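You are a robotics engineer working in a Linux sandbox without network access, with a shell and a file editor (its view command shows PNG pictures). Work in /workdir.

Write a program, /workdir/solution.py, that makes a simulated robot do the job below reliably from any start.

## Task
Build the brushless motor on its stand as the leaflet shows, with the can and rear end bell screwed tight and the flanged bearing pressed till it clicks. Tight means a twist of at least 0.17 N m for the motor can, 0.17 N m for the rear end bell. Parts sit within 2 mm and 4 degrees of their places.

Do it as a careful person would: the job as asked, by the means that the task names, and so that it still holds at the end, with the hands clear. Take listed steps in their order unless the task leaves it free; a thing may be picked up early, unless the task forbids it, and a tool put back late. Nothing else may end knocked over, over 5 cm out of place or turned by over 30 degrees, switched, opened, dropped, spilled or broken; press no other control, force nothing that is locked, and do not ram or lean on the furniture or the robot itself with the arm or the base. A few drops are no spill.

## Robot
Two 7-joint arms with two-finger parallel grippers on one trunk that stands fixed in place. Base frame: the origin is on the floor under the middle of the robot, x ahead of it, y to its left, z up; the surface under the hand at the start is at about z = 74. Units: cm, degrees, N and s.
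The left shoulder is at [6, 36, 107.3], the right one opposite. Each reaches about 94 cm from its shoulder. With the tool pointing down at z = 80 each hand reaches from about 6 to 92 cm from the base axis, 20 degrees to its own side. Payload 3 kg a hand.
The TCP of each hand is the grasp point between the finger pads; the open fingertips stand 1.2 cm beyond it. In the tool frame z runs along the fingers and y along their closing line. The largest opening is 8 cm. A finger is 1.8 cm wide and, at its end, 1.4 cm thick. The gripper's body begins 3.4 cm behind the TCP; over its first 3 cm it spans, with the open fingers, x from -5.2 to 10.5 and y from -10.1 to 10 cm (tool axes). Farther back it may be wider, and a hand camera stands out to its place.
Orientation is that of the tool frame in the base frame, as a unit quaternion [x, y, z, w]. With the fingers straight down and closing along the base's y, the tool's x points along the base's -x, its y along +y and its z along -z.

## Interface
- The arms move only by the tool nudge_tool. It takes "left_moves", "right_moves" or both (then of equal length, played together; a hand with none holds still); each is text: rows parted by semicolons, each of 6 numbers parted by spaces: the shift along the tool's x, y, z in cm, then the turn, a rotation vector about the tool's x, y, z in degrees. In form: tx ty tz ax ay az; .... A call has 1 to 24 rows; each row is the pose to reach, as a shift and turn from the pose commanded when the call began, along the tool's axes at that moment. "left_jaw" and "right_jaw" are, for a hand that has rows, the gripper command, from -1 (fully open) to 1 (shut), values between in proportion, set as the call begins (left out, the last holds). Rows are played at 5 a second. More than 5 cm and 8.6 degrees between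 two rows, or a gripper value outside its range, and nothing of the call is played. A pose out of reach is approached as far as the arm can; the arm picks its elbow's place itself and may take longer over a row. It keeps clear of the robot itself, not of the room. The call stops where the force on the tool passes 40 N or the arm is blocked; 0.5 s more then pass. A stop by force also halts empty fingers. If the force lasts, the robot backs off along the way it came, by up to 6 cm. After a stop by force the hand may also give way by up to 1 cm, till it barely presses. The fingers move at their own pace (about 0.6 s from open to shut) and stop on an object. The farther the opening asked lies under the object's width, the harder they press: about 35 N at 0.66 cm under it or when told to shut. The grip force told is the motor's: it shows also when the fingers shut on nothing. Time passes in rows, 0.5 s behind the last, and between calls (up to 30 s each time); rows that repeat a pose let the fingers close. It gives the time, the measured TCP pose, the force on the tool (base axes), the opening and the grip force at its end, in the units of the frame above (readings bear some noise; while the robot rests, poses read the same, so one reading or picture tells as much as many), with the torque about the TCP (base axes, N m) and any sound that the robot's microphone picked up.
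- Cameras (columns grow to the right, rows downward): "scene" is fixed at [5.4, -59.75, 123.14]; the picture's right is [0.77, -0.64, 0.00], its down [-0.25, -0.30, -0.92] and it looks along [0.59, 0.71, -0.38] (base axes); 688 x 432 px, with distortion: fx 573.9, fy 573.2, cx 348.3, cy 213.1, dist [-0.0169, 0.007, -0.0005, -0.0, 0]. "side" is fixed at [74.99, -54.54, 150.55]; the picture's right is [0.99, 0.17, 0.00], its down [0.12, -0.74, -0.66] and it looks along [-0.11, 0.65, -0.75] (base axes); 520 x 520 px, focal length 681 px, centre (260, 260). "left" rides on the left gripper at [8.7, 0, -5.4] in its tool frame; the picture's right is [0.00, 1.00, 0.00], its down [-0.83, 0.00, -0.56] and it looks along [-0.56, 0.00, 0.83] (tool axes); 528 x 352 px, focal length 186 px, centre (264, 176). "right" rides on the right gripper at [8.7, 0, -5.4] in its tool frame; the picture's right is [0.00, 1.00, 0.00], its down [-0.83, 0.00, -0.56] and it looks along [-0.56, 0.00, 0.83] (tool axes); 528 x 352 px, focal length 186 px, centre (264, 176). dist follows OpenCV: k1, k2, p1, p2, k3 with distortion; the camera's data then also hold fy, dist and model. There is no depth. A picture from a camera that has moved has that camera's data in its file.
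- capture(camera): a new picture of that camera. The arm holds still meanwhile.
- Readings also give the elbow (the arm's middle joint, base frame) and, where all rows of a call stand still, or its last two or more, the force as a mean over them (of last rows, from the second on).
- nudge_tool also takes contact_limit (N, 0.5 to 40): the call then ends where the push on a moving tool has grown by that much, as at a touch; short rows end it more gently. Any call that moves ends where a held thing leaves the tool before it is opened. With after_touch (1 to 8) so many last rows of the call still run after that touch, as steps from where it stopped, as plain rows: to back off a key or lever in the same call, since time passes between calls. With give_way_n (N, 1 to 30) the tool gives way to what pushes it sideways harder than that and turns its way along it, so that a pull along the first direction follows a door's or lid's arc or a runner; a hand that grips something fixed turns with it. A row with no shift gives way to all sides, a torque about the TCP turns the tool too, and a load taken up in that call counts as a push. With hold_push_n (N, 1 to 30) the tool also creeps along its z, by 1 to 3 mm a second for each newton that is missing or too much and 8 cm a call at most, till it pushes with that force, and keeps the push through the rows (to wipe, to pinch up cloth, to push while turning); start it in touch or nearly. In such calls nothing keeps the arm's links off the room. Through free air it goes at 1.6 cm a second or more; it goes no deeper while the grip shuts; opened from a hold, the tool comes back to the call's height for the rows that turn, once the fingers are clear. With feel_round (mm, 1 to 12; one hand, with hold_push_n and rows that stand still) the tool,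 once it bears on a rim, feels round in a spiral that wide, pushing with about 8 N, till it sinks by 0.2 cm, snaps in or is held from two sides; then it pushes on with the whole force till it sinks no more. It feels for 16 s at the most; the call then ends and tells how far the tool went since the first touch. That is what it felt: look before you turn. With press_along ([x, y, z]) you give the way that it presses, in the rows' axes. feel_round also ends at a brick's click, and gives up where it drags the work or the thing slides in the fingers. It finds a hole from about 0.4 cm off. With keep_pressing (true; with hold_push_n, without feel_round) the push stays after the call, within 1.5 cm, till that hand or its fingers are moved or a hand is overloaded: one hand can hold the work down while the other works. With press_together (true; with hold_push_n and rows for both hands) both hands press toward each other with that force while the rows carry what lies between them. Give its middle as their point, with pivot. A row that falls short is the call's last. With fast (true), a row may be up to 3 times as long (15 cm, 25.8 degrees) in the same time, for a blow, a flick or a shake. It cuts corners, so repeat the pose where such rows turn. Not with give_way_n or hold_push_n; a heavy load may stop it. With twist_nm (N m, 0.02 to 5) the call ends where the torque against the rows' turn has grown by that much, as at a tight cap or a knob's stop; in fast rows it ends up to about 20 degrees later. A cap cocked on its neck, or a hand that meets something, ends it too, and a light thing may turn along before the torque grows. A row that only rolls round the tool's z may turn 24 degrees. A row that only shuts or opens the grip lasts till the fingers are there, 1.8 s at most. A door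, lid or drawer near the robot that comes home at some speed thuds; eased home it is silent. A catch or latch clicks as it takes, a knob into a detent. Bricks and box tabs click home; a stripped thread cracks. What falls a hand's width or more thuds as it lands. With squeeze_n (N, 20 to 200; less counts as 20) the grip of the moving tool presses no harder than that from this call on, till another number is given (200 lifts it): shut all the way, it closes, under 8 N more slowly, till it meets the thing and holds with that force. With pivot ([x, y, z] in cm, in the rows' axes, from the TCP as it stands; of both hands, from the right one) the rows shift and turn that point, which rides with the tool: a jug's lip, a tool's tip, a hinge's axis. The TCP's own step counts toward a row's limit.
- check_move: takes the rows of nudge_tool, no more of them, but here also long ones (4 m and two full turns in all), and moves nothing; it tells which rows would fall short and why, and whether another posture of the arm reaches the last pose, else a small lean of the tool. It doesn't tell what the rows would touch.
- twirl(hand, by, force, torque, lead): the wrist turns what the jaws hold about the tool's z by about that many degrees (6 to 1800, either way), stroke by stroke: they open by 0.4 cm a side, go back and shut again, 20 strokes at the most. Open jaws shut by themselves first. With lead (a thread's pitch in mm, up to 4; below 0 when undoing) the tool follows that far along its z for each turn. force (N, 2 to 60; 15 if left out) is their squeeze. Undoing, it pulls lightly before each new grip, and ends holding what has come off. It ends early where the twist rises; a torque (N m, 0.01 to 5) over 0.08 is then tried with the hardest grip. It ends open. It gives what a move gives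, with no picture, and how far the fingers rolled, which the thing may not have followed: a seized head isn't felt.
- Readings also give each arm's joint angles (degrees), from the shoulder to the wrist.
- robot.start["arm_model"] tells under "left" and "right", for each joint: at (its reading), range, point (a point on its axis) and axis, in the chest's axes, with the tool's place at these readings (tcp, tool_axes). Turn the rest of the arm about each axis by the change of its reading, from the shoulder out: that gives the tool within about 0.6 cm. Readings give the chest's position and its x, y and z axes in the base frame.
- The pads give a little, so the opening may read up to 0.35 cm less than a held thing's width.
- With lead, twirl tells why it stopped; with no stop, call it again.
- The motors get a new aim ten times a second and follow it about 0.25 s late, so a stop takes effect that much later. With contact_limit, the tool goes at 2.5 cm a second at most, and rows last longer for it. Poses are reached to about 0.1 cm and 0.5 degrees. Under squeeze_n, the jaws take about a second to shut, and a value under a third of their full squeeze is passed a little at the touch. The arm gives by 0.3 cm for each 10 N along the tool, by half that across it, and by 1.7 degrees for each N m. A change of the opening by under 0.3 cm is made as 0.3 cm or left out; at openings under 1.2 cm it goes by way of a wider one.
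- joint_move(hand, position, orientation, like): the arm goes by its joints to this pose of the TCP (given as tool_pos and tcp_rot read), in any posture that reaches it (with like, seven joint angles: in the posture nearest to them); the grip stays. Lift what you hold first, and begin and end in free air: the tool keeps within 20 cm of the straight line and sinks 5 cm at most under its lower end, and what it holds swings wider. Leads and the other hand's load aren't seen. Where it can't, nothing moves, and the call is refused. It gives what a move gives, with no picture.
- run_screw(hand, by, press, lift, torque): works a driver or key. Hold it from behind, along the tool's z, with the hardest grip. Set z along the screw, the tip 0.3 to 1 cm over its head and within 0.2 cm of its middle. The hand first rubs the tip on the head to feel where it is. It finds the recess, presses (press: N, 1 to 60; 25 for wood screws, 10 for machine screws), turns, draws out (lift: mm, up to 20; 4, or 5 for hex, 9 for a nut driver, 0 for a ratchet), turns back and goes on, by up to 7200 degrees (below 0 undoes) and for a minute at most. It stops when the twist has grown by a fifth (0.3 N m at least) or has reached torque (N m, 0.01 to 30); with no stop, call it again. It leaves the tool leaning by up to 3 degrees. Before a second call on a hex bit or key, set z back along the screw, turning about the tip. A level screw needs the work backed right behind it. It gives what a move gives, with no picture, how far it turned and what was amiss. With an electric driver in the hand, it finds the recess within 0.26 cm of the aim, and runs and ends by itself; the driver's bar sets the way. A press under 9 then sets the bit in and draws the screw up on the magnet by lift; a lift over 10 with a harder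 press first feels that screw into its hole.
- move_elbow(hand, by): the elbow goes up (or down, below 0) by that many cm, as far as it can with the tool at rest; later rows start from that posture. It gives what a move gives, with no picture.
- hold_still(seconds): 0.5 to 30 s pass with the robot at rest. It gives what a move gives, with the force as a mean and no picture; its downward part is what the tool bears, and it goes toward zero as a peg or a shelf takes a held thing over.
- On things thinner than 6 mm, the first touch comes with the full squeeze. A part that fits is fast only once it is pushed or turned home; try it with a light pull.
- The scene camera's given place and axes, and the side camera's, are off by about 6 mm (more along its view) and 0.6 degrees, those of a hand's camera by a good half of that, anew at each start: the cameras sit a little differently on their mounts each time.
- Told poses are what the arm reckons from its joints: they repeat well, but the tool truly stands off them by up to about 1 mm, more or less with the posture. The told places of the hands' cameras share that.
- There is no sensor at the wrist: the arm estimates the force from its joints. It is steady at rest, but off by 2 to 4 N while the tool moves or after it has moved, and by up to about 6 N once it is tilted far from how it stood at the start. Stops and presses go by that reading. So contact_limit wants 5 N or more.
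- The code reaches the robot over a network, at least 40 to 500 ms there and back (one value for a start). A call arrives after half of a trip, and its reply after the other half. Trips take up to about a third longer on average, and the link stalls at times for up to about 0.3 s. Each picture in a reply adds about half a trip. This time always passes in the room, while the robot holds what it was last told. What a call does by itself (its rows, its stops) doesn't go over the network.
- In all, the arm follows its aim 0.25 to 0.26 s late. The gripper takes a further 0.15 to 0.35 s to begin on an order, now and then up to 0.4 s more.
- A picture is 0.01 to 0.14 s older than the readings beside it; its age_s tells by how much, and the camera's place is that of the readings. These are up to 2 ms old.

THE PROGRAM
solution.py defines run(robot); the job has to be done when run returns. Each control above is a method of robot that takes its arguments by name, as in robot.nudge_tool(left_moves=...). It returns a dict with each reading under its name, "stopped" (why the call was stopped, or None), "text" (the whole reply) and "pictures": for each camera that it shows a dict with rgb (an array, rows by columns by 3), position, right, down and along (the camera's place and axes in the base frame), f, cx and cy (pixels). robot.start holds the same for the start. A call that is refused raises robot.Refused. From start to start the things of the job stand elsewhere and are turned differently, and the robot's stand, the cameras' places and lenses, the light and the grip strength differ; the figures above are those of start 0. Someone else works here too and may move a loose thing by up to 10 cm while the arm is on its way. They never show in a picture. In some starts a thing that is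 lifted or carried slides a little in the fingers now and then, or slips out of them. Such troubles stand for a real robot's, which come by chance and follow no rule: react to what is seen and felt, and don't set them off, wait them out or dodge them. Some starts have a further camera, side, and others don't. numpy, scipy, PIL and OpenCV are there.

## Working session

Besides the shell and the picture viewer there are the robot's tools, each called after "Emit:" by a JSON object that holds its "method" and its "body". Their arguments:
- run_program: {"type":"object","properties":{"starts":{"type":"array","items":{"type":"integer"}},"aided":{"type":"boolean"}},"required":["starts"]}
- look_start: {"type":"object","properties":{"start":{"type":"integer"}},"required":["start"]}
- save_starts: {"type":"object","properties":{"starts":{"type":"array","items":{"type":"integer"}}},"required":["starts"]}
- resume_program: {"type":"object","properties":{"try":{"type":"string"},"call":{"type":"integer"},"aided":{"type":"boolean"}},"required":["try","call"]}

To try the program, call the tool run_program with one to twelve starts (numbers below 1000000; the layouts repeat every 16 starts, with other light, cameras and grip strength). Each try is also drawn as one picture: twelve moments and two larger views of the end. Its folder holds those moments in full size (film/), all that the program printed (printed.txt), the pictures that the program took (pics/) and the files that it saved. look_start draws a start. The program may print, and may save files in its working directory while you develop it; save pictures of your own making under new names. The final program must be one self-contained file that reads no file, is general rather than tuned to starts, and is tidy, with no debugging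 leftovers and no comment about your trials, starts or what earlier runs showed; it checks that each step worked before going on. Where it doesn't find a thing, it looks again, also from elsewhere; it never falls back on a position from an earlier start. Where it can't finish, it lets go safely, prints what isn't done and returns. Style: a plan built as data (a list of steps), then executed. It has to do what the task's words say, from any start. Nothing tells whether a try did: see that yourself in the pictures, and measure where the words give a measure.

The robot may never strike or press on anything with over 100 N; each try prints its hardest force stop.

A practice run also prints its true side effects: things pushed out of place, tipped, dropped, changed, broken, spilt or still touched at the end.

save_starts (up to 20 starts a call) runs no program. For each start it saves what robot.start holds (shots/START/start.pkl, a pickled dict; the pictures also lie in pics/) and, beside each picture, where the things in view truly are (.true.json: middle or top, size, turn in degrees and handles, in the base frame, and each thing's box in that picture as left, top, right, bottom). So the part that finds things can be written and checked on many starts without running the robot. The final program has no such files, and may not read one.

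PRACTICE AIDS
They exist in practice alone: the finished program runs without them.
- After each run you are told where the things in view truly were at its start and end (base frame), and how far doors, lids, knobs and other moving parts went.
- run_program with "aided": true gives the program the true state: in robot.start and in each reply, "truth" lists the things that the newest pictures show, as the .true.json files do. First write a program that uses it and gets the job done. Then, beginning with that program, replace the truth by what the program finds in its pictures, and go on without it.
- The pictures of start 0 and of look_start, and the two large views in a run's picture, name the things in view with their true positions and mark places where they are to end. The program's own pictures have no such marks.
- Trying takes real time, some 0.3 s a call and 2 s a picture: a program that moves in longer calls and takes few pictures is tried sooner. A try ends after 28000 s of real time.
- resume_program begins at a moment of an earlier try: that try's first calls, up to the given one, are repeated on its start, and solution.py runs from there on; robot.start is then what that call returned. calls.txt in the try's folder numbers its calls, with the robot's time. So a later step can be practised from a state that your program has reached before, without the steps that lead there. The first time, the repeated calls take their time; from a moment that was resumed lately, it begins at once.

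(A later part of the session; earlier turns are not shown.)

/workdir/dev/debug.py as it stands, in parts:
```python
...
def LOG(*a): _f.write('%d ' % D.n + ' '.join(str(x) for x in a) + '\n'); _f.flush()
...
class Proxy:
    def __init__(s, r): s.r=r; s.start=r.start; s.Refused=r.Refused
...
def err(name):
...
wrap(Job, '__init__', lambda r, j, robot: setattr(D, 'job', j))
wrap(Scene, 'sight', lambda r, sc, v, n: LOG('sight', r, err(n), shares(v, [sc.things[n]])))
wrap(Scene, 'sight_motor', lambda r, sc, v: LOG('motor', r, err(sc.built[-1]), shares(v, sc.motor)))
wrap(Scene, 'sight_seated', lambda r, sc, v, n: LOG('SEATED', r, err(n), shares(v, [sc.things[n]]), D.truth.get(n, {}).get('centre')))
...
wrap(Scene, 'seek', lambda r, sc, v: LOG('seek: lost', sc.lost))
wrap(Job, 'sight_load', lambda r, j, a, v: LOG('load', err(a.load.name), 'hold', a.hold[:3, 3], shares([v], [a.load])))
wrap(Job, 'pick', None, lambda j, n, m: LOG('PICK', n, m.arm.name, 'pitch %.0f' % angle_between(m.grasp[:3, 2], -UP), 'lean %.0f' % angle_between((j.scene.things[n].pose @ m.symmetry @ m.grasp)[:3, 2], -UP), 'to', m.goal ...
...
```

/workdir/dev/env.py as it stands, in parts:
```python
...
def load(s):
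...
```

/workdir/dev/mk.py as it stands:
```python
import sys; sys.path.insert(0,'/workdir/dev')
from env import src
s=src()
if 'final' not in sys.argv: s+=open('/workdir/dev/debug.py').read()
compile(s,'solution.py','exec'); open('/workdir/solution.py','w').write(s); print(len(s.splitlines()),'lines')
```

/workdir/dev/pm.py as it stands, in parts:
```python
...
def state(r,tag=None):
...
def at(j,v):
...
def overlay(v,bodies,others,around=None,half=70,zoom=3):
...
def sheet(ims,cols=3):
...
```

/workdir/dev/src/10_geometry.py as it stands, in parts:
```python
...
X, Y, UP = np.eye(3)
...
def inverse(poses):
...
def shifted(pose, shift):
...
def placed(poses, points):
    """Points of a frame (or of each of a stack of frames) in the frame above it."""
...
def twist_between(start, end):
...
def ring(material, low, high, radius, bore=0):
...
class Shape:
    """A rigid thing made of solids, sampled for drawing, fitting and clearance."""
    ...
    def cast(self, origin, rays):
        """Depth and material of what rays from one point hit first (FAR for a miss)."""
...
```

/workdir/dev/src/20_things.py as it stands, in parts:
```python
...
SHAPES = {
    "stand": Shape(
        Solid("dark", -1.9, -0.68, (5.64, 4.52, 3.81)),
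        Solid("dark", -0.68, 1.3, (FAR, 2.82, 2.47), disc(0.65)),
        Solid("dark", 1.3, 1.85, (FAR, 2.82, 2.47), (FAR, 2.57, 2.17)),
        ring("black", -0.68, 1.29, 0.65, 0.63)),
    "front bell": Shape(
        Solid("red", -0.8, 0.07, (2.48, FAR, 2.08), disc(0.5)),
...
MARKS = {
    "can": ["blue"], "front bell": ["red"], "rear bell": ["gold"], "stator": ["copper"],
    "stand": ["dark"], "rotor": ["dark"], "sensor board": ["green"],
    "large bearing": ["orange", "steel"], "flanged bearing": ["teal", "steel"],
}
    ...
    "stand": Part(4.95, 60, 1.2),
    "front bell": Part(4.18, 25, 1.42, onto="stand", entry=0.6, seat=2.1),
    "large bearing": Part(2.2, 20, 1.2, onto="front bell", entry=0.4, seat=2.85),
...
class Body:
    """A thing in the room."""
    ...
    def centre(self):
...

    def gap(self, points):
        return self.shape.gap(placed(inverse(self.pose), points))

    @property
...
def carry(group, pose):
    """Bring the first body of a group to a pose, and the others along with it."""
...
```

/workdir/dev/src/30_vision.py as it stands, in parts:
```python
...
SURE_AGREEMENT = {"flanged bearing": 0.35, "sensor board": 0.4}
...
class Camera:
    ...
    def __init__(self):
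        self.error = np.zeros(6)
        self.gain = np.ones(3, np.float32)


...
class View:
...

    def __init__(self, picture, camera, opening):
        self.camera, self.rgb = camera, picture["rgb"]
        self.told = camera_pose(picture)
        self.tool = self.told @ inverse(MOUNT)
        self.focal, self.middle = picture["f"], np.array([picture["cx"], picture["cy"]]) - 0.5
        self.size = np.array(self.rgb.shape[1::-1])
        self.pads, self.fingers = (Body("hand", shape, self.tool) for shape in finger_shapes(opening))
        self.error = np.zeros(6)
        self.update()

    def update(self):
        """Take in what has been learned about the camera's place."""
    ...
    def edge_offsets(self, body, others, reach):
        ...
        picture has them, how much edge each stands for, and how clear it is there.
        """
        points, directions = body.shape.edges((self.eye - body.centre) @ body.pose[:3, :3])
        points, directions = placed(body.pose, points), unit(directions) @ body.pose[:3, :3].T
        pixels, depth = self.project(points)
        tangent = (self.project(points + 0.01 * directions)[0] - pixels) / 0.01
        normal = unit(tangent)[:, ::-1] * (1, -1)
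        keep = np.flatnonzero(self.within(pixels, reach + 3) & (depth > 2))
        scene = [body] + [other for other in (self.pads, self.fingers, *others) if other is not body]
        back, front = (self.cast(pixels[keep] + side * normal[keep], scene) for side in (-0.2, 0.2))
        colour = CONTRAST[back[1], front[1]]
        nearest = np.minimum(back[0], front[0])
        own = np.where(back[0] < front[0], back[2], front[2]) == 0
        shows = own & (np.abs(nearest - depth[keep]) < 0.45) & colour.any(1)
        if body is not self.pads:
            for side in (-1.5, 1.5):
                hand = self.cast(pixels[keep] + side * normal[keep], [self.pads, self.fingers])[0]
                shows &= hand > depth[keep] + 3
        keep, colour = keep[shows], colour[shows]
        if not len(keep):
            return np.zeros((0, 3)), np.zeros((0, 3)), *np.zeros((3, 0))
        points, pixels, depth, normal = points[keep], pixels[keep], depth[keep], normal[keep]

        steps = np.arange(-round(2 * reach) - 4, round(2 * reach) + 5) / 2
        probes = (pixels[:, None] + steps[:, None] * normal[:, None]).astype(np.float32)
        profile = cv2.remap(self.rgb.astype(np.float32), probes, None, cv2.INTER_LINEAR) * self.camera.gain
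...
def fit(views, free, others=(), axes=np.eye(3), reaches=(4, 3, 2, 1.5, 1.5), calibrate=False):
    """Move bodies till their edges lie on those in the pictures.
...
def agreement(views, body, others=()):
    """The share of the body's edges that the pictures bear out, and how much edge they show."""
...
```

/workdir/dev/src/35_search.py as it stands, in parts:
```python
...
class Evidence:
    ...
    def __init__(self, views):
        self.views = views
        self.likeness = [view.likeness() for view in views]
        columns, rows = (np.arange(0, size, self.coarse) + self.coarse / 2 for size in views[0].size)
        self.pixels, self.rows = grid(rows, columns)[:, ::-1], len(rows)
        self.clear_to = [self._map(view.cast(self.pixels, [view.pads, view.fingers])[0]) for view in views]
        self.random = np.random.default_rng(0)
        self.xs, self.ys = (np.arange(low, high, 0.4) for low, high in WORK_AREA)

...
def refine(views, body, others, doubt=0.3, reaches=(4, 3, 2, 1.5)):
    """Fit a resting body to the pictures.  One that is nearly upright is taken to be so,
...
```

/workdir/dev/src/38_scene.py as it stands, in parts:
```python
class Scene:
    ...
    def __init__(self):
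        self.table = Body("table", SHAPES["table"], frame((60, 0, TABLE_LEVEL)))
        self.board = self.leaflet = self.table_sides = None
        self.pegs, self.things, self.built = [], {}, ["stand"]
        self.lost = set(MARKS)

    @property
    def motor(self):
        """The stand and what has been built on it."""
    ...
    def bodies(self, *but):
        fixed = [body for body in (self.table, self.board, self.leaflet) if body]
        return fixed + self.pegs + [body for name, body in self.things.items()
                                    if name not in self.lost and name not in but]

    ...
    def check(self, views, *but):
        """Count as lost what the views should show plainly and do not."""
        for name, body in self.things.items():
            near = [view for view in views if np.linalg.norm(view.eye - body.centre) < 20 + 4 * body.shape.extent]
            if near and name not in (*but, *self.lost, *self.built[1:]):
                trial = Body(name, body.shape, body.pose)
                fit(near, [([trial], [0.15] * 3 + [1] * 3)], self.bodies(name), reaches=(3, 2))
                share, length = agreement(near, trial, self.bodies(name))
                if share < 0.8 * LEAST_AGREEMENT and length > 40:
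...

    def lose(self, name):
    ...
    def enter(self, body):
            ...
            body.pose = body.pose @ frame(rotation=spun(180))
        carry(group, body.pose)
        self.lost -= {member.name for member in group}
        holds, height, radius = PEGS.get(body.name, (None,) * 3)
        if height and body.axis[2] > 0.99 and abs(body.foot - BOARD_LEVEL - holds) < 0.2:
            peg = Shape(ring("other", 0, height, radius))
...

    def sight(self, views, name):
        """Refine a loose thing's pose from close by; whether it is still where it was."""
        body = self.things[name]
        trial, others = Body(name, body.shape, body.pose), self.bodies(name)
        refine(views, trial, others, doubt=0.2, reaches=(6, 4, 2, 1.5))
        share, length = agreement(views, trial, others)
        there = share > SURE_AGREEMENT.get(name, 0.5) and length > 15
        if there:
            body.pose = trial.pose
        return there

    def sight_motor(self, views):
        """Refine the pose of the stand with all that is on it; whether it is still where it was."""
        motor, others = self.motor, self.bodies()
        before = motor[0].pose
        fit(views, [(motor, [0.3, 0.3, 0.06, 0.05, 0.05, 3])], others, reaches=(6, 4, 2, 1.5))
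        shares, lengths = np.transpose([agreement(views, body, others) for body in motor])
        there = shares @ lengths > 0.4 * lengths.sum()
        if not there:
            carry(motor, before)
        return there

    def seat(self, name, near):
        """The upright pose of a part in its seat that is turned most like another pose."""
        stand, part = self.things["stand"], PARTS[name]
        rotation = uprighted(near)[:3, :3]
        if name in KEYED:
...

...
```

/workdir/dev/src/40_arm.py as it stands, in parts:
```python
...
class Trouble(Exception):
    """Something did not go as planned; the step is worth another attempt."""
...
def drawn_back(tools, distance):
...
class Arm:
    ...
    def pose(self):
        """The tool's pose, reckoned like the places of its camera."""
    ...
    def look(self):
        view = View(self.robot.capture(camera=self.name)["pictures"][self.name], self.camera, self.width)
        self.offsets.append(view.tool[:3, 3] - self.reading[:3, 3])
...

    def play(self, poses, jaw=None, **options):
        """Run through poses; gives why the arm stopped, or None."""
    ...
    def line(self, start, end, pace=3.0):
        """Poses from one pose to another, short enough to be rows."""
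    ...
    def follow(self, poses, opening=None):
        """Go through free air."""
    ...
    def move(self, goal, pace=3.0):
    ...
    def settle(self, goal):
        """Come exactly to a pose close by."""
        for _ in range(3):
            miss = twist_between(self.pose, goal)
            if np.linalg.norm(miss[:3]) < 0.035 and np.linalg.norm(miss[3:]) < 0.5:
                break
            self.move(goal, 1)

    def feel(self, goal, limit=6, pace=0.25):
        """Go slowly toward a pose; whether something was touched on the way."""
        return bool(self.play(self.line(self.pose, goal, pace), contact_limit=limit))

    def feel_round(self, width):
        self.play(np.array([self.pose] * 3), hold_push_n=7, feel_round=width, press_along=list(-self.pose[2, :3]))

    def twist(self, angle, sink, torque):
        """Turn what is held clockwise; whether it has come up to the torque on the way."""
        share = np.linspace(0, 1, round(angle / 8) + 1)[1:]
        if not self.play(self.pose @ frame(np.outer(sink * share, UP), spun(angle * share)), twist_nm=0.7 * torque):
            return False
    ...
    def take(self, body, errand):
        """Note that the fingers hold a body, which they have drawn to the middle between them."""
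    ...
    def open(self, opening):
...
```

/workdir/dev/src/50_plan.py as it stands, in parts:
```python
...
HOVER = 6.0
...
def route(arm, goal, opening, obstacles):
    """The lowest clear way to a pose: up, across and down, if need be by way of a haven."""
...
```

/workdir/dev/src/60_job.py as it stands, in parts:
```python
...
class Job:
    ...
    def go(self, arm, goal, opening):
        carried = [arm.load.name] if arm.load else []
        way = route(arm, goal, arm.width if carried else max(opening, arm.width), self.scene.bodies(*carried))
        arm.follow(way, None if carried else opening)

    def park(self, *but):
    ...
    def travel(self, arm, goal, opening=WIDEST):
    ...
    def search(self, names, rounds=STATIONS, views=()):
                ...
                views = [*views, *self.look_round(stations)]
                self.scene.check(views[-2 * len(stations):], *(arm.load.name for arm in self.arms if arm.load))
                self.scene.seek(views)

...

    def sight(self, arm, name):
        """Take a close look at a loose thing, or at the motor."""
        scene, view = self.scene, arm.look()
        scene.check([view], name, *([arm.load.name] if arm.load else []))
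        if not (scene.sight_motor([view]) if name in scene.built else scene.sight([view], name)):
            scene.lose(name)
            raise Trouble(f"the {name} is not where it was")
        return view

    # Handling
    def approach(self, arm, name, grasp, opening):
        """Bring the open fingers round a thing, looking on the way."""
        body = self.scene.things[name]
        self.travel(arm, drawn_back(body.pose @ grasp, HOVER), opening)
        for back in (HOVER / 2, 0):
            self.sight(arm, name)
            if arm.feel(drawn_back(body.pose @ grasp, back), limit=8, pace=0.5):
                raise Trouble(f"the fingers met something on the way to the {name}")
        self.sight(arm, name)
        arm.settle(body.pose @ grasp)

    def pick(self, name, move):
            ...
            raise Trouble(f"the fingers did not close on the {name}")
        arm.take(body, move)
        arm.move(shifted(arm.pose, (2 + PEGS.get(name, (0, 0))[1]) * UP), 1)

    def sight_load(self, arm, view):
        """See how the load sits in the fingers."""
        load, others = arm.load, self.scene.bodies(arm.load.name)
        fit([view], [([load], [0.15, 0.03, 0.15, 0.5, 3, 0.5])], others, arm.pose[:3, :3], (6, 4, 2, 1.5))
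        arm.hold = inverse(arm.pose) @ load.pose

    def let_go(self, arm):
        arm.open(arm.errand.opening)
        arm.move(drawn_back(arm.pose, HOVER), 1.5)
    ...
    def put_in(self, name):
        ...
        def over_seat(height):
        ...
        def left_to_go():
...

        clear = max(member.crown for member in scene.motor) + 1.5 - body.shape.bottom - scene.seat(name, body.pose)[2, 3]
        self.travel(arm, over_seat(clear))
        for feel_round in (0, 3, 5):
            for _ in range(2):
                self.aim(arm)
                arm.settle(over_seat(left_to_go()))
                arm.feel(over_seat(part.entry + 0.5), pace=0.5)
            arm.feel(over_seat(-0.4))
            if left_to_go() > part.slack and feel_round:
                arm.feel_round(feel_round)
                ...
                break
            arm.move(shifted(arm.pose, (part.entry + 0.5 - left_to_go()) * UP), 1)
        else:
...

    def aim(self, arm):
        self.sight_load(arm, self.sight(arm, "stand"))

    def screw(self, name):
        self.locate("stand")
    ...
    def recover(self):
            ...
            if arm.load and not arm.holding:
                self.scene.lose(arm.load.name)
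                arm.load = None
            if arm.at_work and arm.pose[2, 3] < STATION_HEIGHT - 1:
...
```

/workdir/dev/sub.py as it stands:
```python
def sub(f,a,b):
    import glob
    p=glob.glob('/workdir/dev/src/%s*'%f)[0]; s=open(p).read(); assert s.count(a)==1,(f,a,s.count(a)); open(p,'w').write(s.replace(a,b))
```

View /workdir/v/a.png

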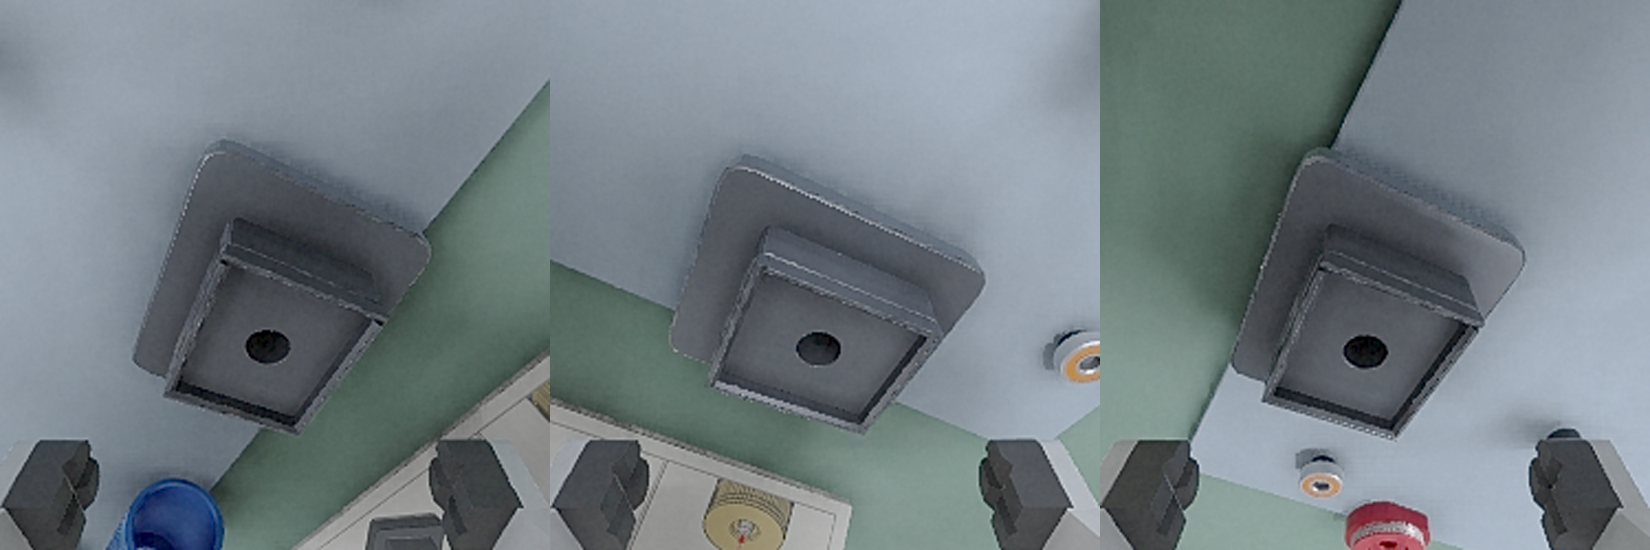

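```bash
cd /workdir/dev; python - <<'EOF'
from sub import sub
sub('20','''    "front bell": Shape(''','''    "bore": Shape(ring("dark", 1.2, 1.302, 1.4, 0.65), ring("black", -0.68, 1.3, 0.651, 0.62), spacing=0.1),
    "front bell": Shape(''')
sub('20','''onto="stand", entry=0.6, seat=2.1)''','''onto="stand", entry=0.6, seat=2.1)''')
sub('20','''    def gap(self, points):
        return self.shape.gap(placed(inverse(self.pose), points))
''','''    def copy(self):
        return replace(self)

    def gap(self, points):
        return self.shape.gap(placed(inverse(self.pose), points))
''')
# views carry the load
sub('30','''    def __init__(self, picture, camera, opening):''','''    def __init__(self, picture, camera, opening, load=None):''')
sub('30','''        self.error = np.zeros(6)
        self.update()
''','''        self.load = load and load.copy()
        self.hand = [self.pads, self.fingers] + ([self.load] if load else [])
        self.error = np.zeros(6)
        self.update()
''')
sub('30','(self.pads, self.fingers, *others) if other','(*self.hand, *others) if other')
sub('30','''        if body is not self.pads:
            for side in (-1.5, 1.5):
                hand = self.cast(pixels[keep] + side * normal[keep], [self.pads, self.fingers])[0]
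''','''        if body is not self.pads:
            for side in (-1.5, 1.5):
                hand = self.cast(pixels[keep] + side * normal[keep], self.hand[:2] if body is self.load else self.hand)[0]
''')
sub('35','view.cast(self.pixels, [view.pads, view.fingers])[0]','view.cast(self.pixels, view.hand)[0]')
sub('40','self.camera, self.width)','self.camera, self.width, self.load)')
sub('40','''        """Come exactly to a pose close by."""
        for _ in range(3):
            miss = twist_between(self.pose, goal)
            if np.linalg.norm(miss[:3]) < 0.035 and np.linalg.norm(miss[3:]) < 0.5:
                break
            self.move(goal, 1)

    def feel(self, goal, limit=6, pace=0.25):
        """Go slowly toward a pose; whether something was touched on the way."""
        return bool(self.play(self.line(self.pose, goal, pace), contact_limit=limit))
''','''        """Come exactly to a pose close by."""
        for _ in range(3):
            miss = twist_between(self.pose, self.steady(goal))
            if np.linalg.norm(miss[:3]) < 0.06 and np.linalg.norm(miss[3:]) < 0.1:
                break
            self.move(self.steady(goal), 1)

    def steady(self, goal):
        """A goal without a turn too slight for the wrist to follow; the load's foot still gets to its place."""
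        if np.linalg.norm(twist_between(self.pose, goal)[3:]) > 1:
            return goal
        foot = placed(self.hold, self.load.shape.bottom * UP[None]) if self.load else np.zeros((1, 3))
        return shifted(self.pose, (placed(goal, foot) - placed(self.pose, foot))[0])

    def feel(self, goal, limit=6, pace=0.25):
        """Go slowly toward a pose; whether something was touched on the way."""
        return bool(self.play(self.line(self.pose, self.steady(goal), pace), contact_limit=limit))
''')
s=open('src/38_scene.py').read()
a=s.index('    def sight(self'); b=s.index('    def seat(self')
s=s[:a]+'''    def sight(self, views, name):
        """Refine a loose thing's pose from close by; whether the newest view has it there."""
        trial, others = self.things[name].copy(), self.bodies(name)
        refine(views, trial, others, doubt=0.2, reaches=(6, 4, 2, 1.5))
        share, length = agreement(views[-1:], trial, others)
        there = share > SURE_AGREEMENT.get(name, 0.5) and length > 15
        if there:
            self.things[name].pose = trial.pose
        return there

    def sight_motor(self, views):
        """The same for the stand with all that is on it.  The stand's own glossy sides are
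        too vague for this, so it goes by the parts, or at first by the stand's bore."""
        stand, *parts = motor = self.motor
        level = (self.stand_level - stand.centre[2]) * UP
        marks = [mark.copy() for mark in parts] or [Body("bore", SHAPES["bore"], stand.pose)]
        first, others = marks[0].pose, self.bodies(*self.built[1:])
        carry(marks, shifted(first, level))
        fit(views, [(marks, [0.3, 0.3, 0.05, 0.01, 0.01, 0.01])], others, reaches=(6, 4, 2, 1.5))
        shares, lengths = np.transpose([agreement(views[-1:], mark, others + marks) for mark in marks])
        there = shares @ lengths >= 0.4 * lengths.sum() or lengths.sum() < 12
        if there:
            carry(motor, shifted(stand.pose, marks[0].centre - first[:3, 3]))
        return there

'''+s[b:]
open('src/38_scene.py','w').write(s)
sub('38','''        self.lost = set(MARKS)
''','''        self.lost, self.held = set(MARKS), set()
        self.stand_level = None
''')
sub('38','''if name not in self.lost and name not in but]''','''if name not in (*self.lost, *self.held, *but)]''')
sub('38','''(*but, *self.lost, *self.built[1:]):
                trial = Body(name, body.shape, body.pose)''','''(*but, *self.lost, *self.held, *self.built[1:]):
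                trial = body.copy()''')
sub('38','''        carry(group, body.pose)
        self.lost''','''        carry(group, body.pose)
        if body.name == "stand":
            self.stand_level = body.centre[2]
        self.lost''')
# job
sub('60','''        carried = [arm.load.name] if arm.load else []
        way = route(arm, goal, arm.width if carried else max(opening, arm.width), self.scene.bodies(*carried))
        arm.follow(way, None if carried else opening)
''','''        way = route(arm, goal, arm.width if arm.load else max(opening, arm.width), self.scene.bodies())
        arm.follow(way, None if arm.load else opening)
''')
sub('60',''', *(arm.load.name for arm in self.arms if arm.load))''',')')
sub('60','''    def sight(self, arm, name):
        """Take a close look at a loose thing, or at the motor."""
        scene, view = self.scene, arm.look()
        scene.check([view], name, *([arm.load.name] if arm.load else []))
        if not (scene.sight_motor([view]) if name in scene.built else scene.sight([view], name)):
            scene.lose(name)
            raise Trouble(f"the {name} is not where it was")
        return view
''','''    def sight(self, arm, name, views=()):
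        """Take a close look at a loose thing or at the motor; gives the views of it so far."""
        scene, views = self.scene, [*views, arm.look()]
        scene.check(views[-1:], name)
        if not (scene.sight_motor(views) if name in scene.built else scene.sight(views, name)):
            scene.lose(name)
            raise Trouble(f"the {name} is not where it was")
        return views
''')
sub('60','''        body = self.scene.things[name]
        self.travel(arm, drawn_back(body.pose @ grasp, HOVER), opening)
        for back in (HOVER / 2, 0):
            self.sight(arm, name)
''','''        body, views = self.scene.things[name], []
        self.travel(arm, drawn_back(body.pose @ grasp, HOVER), opening)
        for back in (HOVER / 2, 0):
            views = self.sight(arm, name, views)
''')
sub('60','''        self.sight(arm, name)
        arm.settle(body.pose @ grasp)

    def pick''','''        self.sight(arm, name, views)
        arm.settle(body.pose @ grasp)

    def pick''')
sub('60','''        arm.take(body, move)
''','''        arm.take(body, move)
        self.scene.held.add(name)
''')
sub('60','''        load, others = arm.load, self.scene.bodies(arm.load.name)
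        fit([view], [([load], [0.15, 0.03, 0.15, 0.5, 3, 0.5])], others, arm.pose[:3, :3], (6, 4, 2, 1.5))
        arm.hold = inverse(arm.pose) @ load.pose

    def let_go(self, arm):
        arm.open''','''        doubt = [0.15, 0.03, 0.15, 0.5, 3, 0.5]
        fit([view], [([view.load], doubt)], self.scene.bodies(), arm.pose[:3, :3], (6, 4, 2, 1.5))
        arm.load.pose, arm.hold = view.load.pose, inverse(arm.pose) @ view.load.pose

    def let_go(self, arm):
        self.scene.held.remove(arm.load.name)
        arm.open''')
sub('60','''        clear = max(member.crown for member in scene.motor) + 1.5 - body.shape.bottom - scene.seat(name, body.pose)[2, 3]
        self.travel(arm, over_seat(clear))
        for feel_round in (0, 3, 5):
            for _ in range(2):
                self.aim(arm)
                arm.settle(over_seat(left_to_go()))
                arm.feel(over_seat(part.entry + 0.5), pace=0.5)
            arm.feel(over_seat(-0.4))
''','''        clear = max(member.crown for member in scene.motor) + 1 - body.shape.bottom - scene.seat(name, body.pose)[2, 3]
        for feel_round in (0, 3, 5):
            self.travel(arm, over_seat(clear + 3))
            views = []
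            for height in (clear, part.entry + 0.3):
                views = self.sight(arm, "stand", views)
                self.sight_load(arm, views[-1])
                arm.feel(over_seat(height), pace=0.5)
            arm.settle(over_seat(left_to_go()))
            arm.feel(over_seat(-0.4))
''')
sub('60','''(part.entry + 0.5 - left_to_go()) * UP), 1)''','''(clear - left_to_go()) * UP), 1)''')
sub('60','''    def aim(self, arm):
        self.sight_load(arm, self.sight(arm, "stand"))

''','')
sub('60','''                self.scene.lose(arm.load.name)
''','''                self.scene.held.remove(arm.load.name)
                self.scene.lose(arm.load.name)
''')
EOF
python - <<'EOF'
s=open('/workdir/dev/debug.py').read()
s=s.replace("shares(v, sc.motor)))","shares(v[-1:], sc.motor)))").replace("LOG('sight', r, err(n), shares(v, ","LOG('sight', r, err(n), shares(v[-1:], ").replace("shares([v], [a.load])","shares([v], [v.load])")
open('/workdir/dev/debug.py','w').write(s)
EOF
python mk.py
```

```text
1742 lines
```

Emit:
{"method": "run_program", "body": {"starts": [1], "aided": true}}

```text
start 1: the program ran to its end; ended at 931 s after 465 calls; force stops 0; side effects: none; picture: runs/023_start1/film.png
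truly, at the start (base frame, cm): motor stand middle [58.1, 0.6, 76.7], turned 95.0 degrees; front end bell middle [48.9, 14.2, 75.6], turned 177.0 degrees; large bearing middle [54.9, 10.7, 75.7], turned -89.0 degrees; rotor middle [45.5, 3.1, 79.8], turned -89.0 degrees; stator middle [39.0, -12.6, 77.2], turned 52.0 degrees; sensor board middle [55.5, -23.3, 75.9], turned -89.0 degrees; motor can middle [60.4, -15.4, 77.3], turned -1.0 degrees; rear end bell middle [38.7, -21.2, 75.7], turned -127.0 degrees; flanged bearing middle [46.0, -23.4, 75.7], turned -89.0 degrees; blue parts board middle [47.7, -6.4, 75.6], turned -89.0 degrees; motor leaflet middle [79.5, -11.4, 87.3], turned -91.0 degrees
truly, at the end (base frame, cm): motor stand middle [58.0, 0.6, 76.7], turned 95.0 degrees; front end bell middle [58.0, 0.5, 78.8], turned 92.0 degrees; large bearing middle [58.0, 0.6, 79.5], turned -90.0 degrees; rotor middle [58.0, 0.5, 81.6], turned -66.0 degrees; sensor board middle [58.0, 0.5, 85.5], turned -100.0 degrees; motor can middle [58.0, 0.5, 82.1], turned 99.0 degrees; rear end bell middle [58.0, 0.5, 85.5], turned -129.0 degrees; flanged bearing middle [58.0, 0.5, 86.5], turned -92.0 degrees
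[113] Trouble: the can is not where it was
[138] Trouble: the can is not where it was
[271] Trouble: the sensor board is not where it was
[292] Trouble: the sensor board is not where it was
[343] Trouble: the sensor board does not go in
[465] The motor is built.
```

```bash
cd /workdir/runs/023_start1; cat > /workdir/dev/lg.sh <<'EOF'
#!/bin/sh
# usage: lg.sh run from to [all]
d=$(ls -d /workdir/runs/$1* | tail -1)
if [ -n "$4" ]; then awk -v a=$2 -v b=$3 '$1>=a && $1<=b' $d/log.txt; else awk -v a=$2 -v b=$3 '$1>=a && $1<=b && ($2!="." || /stopped|heard|feel_round|reach/)' $d/log.txt; fi | sed "s/stopped in row [0-9]* ([a-z]* hand)://; s/'//g; s/contact_limit/cl/; s/ true tilt/ tt/; s/  */ /g; s/ t [0-9.]* / /" | cut -c1-${W:-170}
EOF
chmod +x /workdir/dev/lg.sh; /workdir/dev/lg.sh 023 23 140
```

```text
26 sight True front bell est [48.89 14.38 75.63] tilt 0.0 ERR [-0.01 0.18 0.03] tt 0 [0.90/261]
28 sight True front bell est [48.91 14.37 75.65] tilt 0.0 ERR [0.01 0.17 0.05] tt 0 [0.93/228]
30 sight True front bell est [48.9 14.36 75.62] tilt 0.0 ERR [0. 0.16 0.02] tt 0 [0.92/220]
37 motor True stand est [58.01 0.61 76.74] tilt 0.0 ERR [-0.09 0.01 0.04] tt 0 [0.63/168]
37 load front bell est [58.08 0.53 83.43] tilt 0.5 ERR [-0.02 0.03 0.03] tt 0 hold [ 0.05 -0. 1.39] [0.93/163]
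39 motor True stand est [58.07 0.63 76.77] tilt 0.0 ERR [-0.03 0.03 0.07] tt 0 [0.38/93]
39 load front bell est [58.04 0.64 80.42] tilt 0.3 ERR [0.04 0.04 0.02] tt 0 hold [ 0.04 -0. 1.41] [0.94/162]
42 . r rows 6 {cl: 6} [58.09, 0.62, 80.24] f [2.0, -0.5, 0.3] mz 0.08 w 4.0 TOUCH; 
45 motor True stand est [58.07 0.63 76.74] tilt 0.0 ERR [-0.03 0.03 0.04] tt 0 [0.45/117]
45 SEATED True front bell est [58.07 0.63 78.84] tilt 0.0 ERR [-0.03 0.03 0.04] tt 0 [0.83/251] [58.1, 0.6, 78.8]
45 ===== put_in large bearing cpu 27
45 PICK large bearing right pitch 0 lean 0 to [58.07 0.63 79.99] True
47 sight True large bearing est [54.9 10.85 75.74] tilt 0.0 ERR [-0. 0.15 0.04] tt 0 [0.74/268]
49 sight True large bearing est [54.9 10.86 75.73] tilt 0.0 ERR [0. 0.16 0.03] tt 0 [0.79/299]
51 sight True large bearing est [54.9 10.85 75.74] tilt 0.0 ERR [0. 0.15 0.04] tt 0 [0.80/345]
56 motor True front bell est [58.08 0.62 78.91] tilt 0.0 ERR [-0.02 0.02 0.11] tt 0 [0.52/118, 0.92/239]
56 load large bearing est [58.05 0.74 83.99] tilt 0.4 ERR [-0.05 0.24 -0.01] tt 0 hold [-0.1 -0.01 1.27] [0.86/324]
58 motor True front bell est [58.09 0.62 78.9 ] tilt 0.0 ERR [-0.01 0.02 0.1 ] tt 0 [0.48/114, 0.93/171]
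58 load large bearing est [58.11 0.59 81. ] tilt 0.3 ERR [ 0.01 0.19 -0. ] tt 0 hold [-0.09 -0.01 1.29] [0.92/317]
63 motor True front bell est [58.08 0.59 78.9 ] tilt 0.0 ERR [0.08 0.09 0.1 ] tt 0 [0.63/118, 0.95/258]
63 SEATED True large bearing est [58.08 0.59 79.65] tilt 0.0 ERR [-0.02 0.09 0.15] tt 0 [0.83/275] [58.1, 0.5, 79.5]
63 ===== put_in rotor cpu 30
63 PICK rotor right pitch 0 lean 0 to [58.08 0.59 82.1 ] True
65 sight True rotor est [45.51 3.16 79.8 ] tilt 0.0 ERR [0.01 0.06 0. ] tt 0 [0.94/137]
67 sight True rotor est [45.51 3.17 79.8 ] tilt 0.0 ERR [0.01 0.07 0. ] tt 0 [0.92/144]
69 sight True rotor est [45.5 3.15 79.82] tilt 0.0 ERR [0. 0.05 0.02] tt 0 [0.82/129]
76 motor True large bearing est [58.03 0.62 79.6 ] tilt 0.0 ERR [-0.07 0.12 0.1 ] tt 0 [0.59/120, 0.81/261, 0.87/225]
76 load rotor est [58.04 0.51 89.1 ] tilt 0.6 ERR [-0.06 0.01 0.1 ] tt 0 hold [ 0.07 -0.01 2.24] [0.68/140]
78 motor True large bearing est [58.02 0.6 79.63] tilt 0.0 ERR [-0.08 0.1 0.13] tt 0 [0.44/119, 0.78/261, 0.85/214]
78 load rotor est [58.13 0.6 85.99] tilt 0.7 ERR [-0.07 0. 0.09] tt 0 hold [ 0.07 -0.01 2.22] [0.72/140]
80 . r rows 16 {cl: 6} [58.22, 0.65, 83.92] f [0.3, -1.4, -0.1] mz -0.07 w 2.24 TOUCH; 
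83 motor True large bearing est [58.05 0.67 79.62] tilt 0.0 ERR [-0.05 0.07 0.12] tt 0 [0.72/115, 0.72/236, 0.89/5]
83 SEATED True rotor est [58.05 0.67 81.67] tilt 0.0 ERR [-0.05 0.07 0.07] tt 0 [0.79/132] [58.1, 0.6, 81.6]
83 ===== put_in stator cpu 35
83 PICK stator left pitch 0 lean 0 to [58.05 0.67 82.47] True
87 sight True stator est [ 38.95 -12.75 77.14] tilt 0.0 ERR [-0.05 -0.15 -0.06] tt 0 [0.80/178]
89 sight True stator est [ 38.94 -12.76 77.17] tilt 0.0 ERR [-0.06 -0.16 -0.03] tt 0 [0.77/201]
91 sight True stator est [ 38.93 -12.76 77.21] tilt 0.0 ERR [-0.07 -0.16 0.01] tt 0 [0.75/200]
95 motor True rotor est [58.05 0.49 81.66] tilt 0.0 ERR [-0.05 -0.11 0.06] tt 0 [0.64/116, 0.57/233, 1.00/1, 0.83/93]
95 load stator est [58.15 0.78 92.92] tilt 0.3 ERR [ 0.05 -0.12 0.02] tt 0 hold [-0.04 -0. 1.83] [0.75/162]
97 motor True rotor est [58.03 0.5 81.67] tilt 0.0 ERR [-0.07 -0.1 0.07] tt 0 [0.79/113, 0.62/229, 1.00/4, 0.95/77]
97 load stator est [57.95 0.46 89.9 ] tilt 0.5 ERR [-0.05 -0.14 0. ] tt 0 hold [-0.03 0.02 1.84] [0.76/164]
102 . l rows 21 {cl: 6} [58.06, 0.54, 83.84] f [0.2, -0.6, -2.2] mz -0.03 w 4.0 TOUCH; 
105 motor True rotor est [57.97 0.51 81.65] tilt 0.0 ERR [-0.13 -0.09 0.05] tt 0 [0.79/107, 0.66/161, 0.00/0, 0.74/53]
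105 SEATED True stator est [57.97 0.51 82.05] tilt 0.0 ERR [-0.03 0.01 0.05] tt 0 [0.57/162] [58.0, 0.5, 82.0]
105 ===== put_in can cpu 37
105 PICK can right pitch 60 lean 29 to [ 49.78 -14.85 77.92] False
109 sight True can est [ 60.72 -15.17 77.32] tilt 89.9 ERR [0.02 0.23 0.02] tt 90 [0.78/156]
111 sight True can est [ 60.72 -15.21 77.34] tilt 89.8 ERR [0.02 0.19 0.04] tt 90 [0.50/175]
113 sight False can est [ 60.72 -15.21 77.34] tilt 89.8 ERR [0.02 0.19 0.04] tt 90 [0.34/169]
113 LOST can
113 PRINT Trouble: the can is not where it was
113 ===== recover cpu 42
115 ===== put_in can cpu 42
130 seek: lost set()
130 PICK can right pitch 60 lean 29 to [ 49.78 -14.85 77.92] False
134 sight True can est [ 60.75 -15.17 77.29] tilt 89.8 ERR [ 0.05 0.23 -0.01] tt 90 [0.76/154]
136 sight True can est [ 60.75 -15.19 77.3 ] tilt 89.8 ERR [0.05 0.21 0. ] tt 90 [0.57/173]
138 sight False can est [ 60.75 -15.19 77.3 ] tilt 89.8 ERR [0.05 0.21 0. ] tt 90 [0.40/173]
138 LOST can
138 PRINT Trouble: the can is not where it was
138 ===== recover cpu 49
140 ===== put_in can cpu 49
```

```bash
cat > /tmp/a.py <<'EOF'
import sys; sys.path.insert(0,'/workdir/dev')
from pm import *
j=state('023',22); sc=j.scene; ims=[]
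for n,name in ((111,'can'),(113,'can'),(271,'sensor board'),(269,'sensor board')):
    v=view('023',n); at(j,v); b=sc.things[name]
    ims.append(overlay(v,[b],sc.bodies(),half=110 if name=='can' else 55,zoom=2 if name=='can' else 4))
    ims[-1]=(255*(ims[-1]/255.)**.7).astype(np.uint8)
sheet(ims,4)
EOF
python /tmp/a.py; W=150 /workdir/dev/lg.sh 023 255 400 | grep -v "^[0-9]* =====" | sed 's/\[[0-9./, ]*\]$//' | head -60
```

```text
256 motor True can est [58.13 0.71 82.15] tilt 0.0 ERR [0.03 0.11 0.05] tt 0 
258 . r rows 24 {twist_nm: 0.24} [58.11, 0.65, 84.26] f [1.0, -0.9, -1.6] mz -0.07 w 4.91 the torque grew by the amount asked; the commanded pose is n
265 PICK sensor board right pitch 0 lean 0 to [58.13 0.71 85.62] True
267 sight True sensor board est [ 55.34 -23.14 75.9 ] tilt 0.0 ERR [-0.16 0.16 0. ] tt 0 
269 sight True sensor board est [ 55.34 -23.15 75.91] tilt 0.0 ERR [-0.16 0.15 0.01] tt 0 
271 sight False sensor board est [ 55.34 -23.15 75.91] tilt 0.0 ERR [-0.16 0.15 0.01] tt 0 
271 LOST sensor board
271 PRINT Trouble: the sensor board is not where it was
289 seek: lost set()
289 PICK sensor board left pitch 0 lean 0 to [58.13 0.71 85.62] True
292 sight False sensor board est [ 55.47 -23.16 75.93] tilt 0.0 ERR [-0.03 0.14 0.03] tt 0 
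292 LOST sensor board
292 PRINT Trouble: the sensor board is not where it was
310 seek: lost set()
310 PICK sensor board right pitch 0 lean 0 to [58.13 0.71 85.62] True
312 sight True sensor board est [ 55.55 -23.18 75.91] tilt 0.0 ERR [0.05 0.12 0.01] tt 0 
314 sight True sensor board est [ 55.55 -23.2 75.93] tilt 0.0 ERR [0.05 0.1 0.03] tt 0 
316 sight True sensor board est [ 55.53 -23.2 75.96] tilt 0.0 ERR [0.03 0.1 0.06] tt 0 
320 motor True can est [58.03 0.67 82.03] tilt 0.0 ERR [-0.07 0.07 -0.07] tt 0 
320 load sensor board est [58.13 0.73 90.7 ] tilt 1.5 ERR [ 0.03 0.13 -0. ] tt 2 hold [ 0.03 -0.01 0.8 ] 
322 motor True can est [58.04 0.67 82.02] tilt 0.0 ERR [-0.06 0.07 -0.08] tt 0 
322 load sensor board est [58.01 0.69 87.75] tilt 0.6 ERR [0.01 0.09 0.05] tt 2 hold [ 0.09 -0. 0.8 ] 
324 . r rows 9 {cl: 6} [58.21, 0.66, 86.49] f [0.8, -1.2, -0.1] mz 0.0 w 3.85 TOUCH; 
327 motor True can est [58.04 0.66 82.05] tilt 0.0 ERR [-0.06 0.06 -0.05] tt 0 
327 load sensor board est [58.04 0.72 90.78] tilt 0.3 ERR [-0.06 0.02 0.08] tt 2 hold [ 0.08 -0.02 0.77] 
329 motor True can est [58.06 0.67 82.03] tilt 0.0 ERR [-0.04 0.07 -0.07] tt 0 
329 load sensor board est [58.08 0.67 87.73] tilt 0.5 ERR [-0.02 0.07 0.03] tt 2 hold [0.07 0.01 0.76] 
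331 . r rows 9 {cl: 6} [58.16, 0.62, 86.51] f [3.0, -0.6, 0.0] mz 0.01 w 3.85 TOUCH; 
332 . r rows 3 {hold_push_n: 7, feel_round: 3} [58.17, 0.36, 86.49] f [3.8, 2.0, 5.3] mz -0.02 w 3.85 the right tool went since the first touch: [-0.0
333 . r rows 3 {cl: 6} [58.15, 0.35, 86.51] f [1.2, 0.0, -2.3] mz -0.01 w 3.85 TOUCH; 
336 motor True can est [58.01 0.65 82.05] tilt 0.0 ERR [-0.09 0.05 -0.05] tt 0 
336 load sensor board est [57.99 0.58 90.79] tilt 0.1 ERR [-0.01 0.08 0.09] tt 2 hold [ 0.1 -0. 0.78] 
338 motor True can est [58.03 0.66 82.04] tilt 0.0 ERR [-0.07 0.06 -0.06] tt 0 
338 load sensor board est [58.03 0.65 87.73] tilt 0.2 ERR [0.03 0.05 0.03] tt 2 hold [0.08 0. 0.77] 
340 . r rows 9 {cl: 6} [58.19, 0.67, 86.54] f [0.9, -0.5, -2.4] mz -0.08 w 3.85 TOUCH; 
341 . r rows 3 {hold_push_n: 7, feel_round: 5} [57.75, 0.41, 86.49] f [6.7, -0.1, 4.9] mz -0.2 w 3.85 the right tool went since the first touch: [-0.4
342 . r rows 3 {cl: 6} [57.66, 0.4, 86.55] f [4.7, -1.1, 0.9] mz -0.04 w 3.85 TOUCH; 
343 PRINT Trouble: the sensor board does not go in
346 motor True can est [58.03 0.69 82.05] tilt 0.0 ERR [-0.07 0.09 -0.05] tt 0 
346 load sensor board est [58.08 0.68 90.8 ] tilt 1.2 ERR [ 0.08 0.08 -0. ] tt 4 hold [0.04 0.01 0.78] 
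348 motor True can est [58.04 0.69 82.04] tilt 0.0 ERR [-0.06 0.09 -0.06] tt 0 
348 load sensor board est [58.03 0.71 87.73] tilt 0.4 ERR [0.03 0.11 0.03] tt 3 hold [0.02 0.01 0.75] 
350 . r rows 9 {cl: 6} [58.14, 0.63, 86.53] f [1.6, 1.0, -1.1] mz -0.09 w 3.85 TOUCH; 
353 motor True can est [58.02 0.67 82.04] tilt 0.0 ERR [-0.08 0.07 -0.06] tt 0 
353 load sensor board est [58.01 0.59 90.78] tilt 0.1 ERR [ 0.01 0.09 -0.02] tt 3 hold [ 0.05 -0. 0.77] 
355 motor True can est [58.04 0.68 82.03] tilt 0.0 ERR [-0.06 0.08 -0.07] tt 0 
355 load sensor board est [58.01 0.7 87.76] tilt 0.2 ERR [0.01 0.1 0.06] tt 3 hold [0.05 0.01 0.76] 
357 . r rows 9 {cl: 6} [58.13, 0.63, 86.56] f [1.4, -1.2, -0.3] mz -0.11 w 3.85 TOUCH; 
358 . r rows 3 {hold_push_n: 7, feel_round: 3} [58.04, 0.34, 86.39] f [2.2, 0.7, 4.4] mz -0.17 w 3.85 the right tool went since the first touch: [-0.0
359 . r rows 3 {cl: 6} [58.01, 0.3, 86.4] f [3.2, 1.5, 0.3] mz -0.18 w 3.85 TOUCH; 
362 motor True can est [57.96 0.66 82.07] tilt 0.0 ERR [-0.04 0.06 -0.03] tt 0 
362 SEATED True sensor board est [57.96 0.66 85.44] tilt 0.0 ERR [-0.04 0.06 -0.06] tt 0 [0.72/161] 
362 PICK rear bell left pitch 0 lean 0 to [57.96 0.66 86.22] True
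366 sight True rear bell est [ 38.67 -21.32 75.68] tilt 0.0 ERR [-0.03 -0.12 -0.02] tt 0 
368 sight True rear bell est [ 38.65 -21.32 75.71] tilt 0.0 ERR [-0.05 -0.12 0.01] tt 0 
370 sight True rear bell est [ 38.64 -21.31 75.74] tilt 0.0 ERR [-0.06 -0.11 0.04] tt 0 
374 motor True sensor board est [57.98 0.49 85.43] tilt 0.0 ERR [-0.02 -0.11 -0.07] tt 0 [0.63/90, 0.15/18, 0.00/0, 0.90/37, 0.00/0, 0.60/131, 0.80/16
374 load rear bell est [58.07 0.58 91.5 ] tilt 0.3 ERR [-0.03 -0.12 0. ] tt 0 hold [0. 0.01 0.66] 
376 motor True sensor board est [57.98 0.47 85.42] tilt 0.0 ERR [-0.02 -0.13 -0.08] tt 0 
376 load rear bell est [57.99 0.47 88.4 ] tilt 1.5 ERR [-0.11 -0.13 0. ] tt 0 hold [-0.03 0. 0.68] 
```

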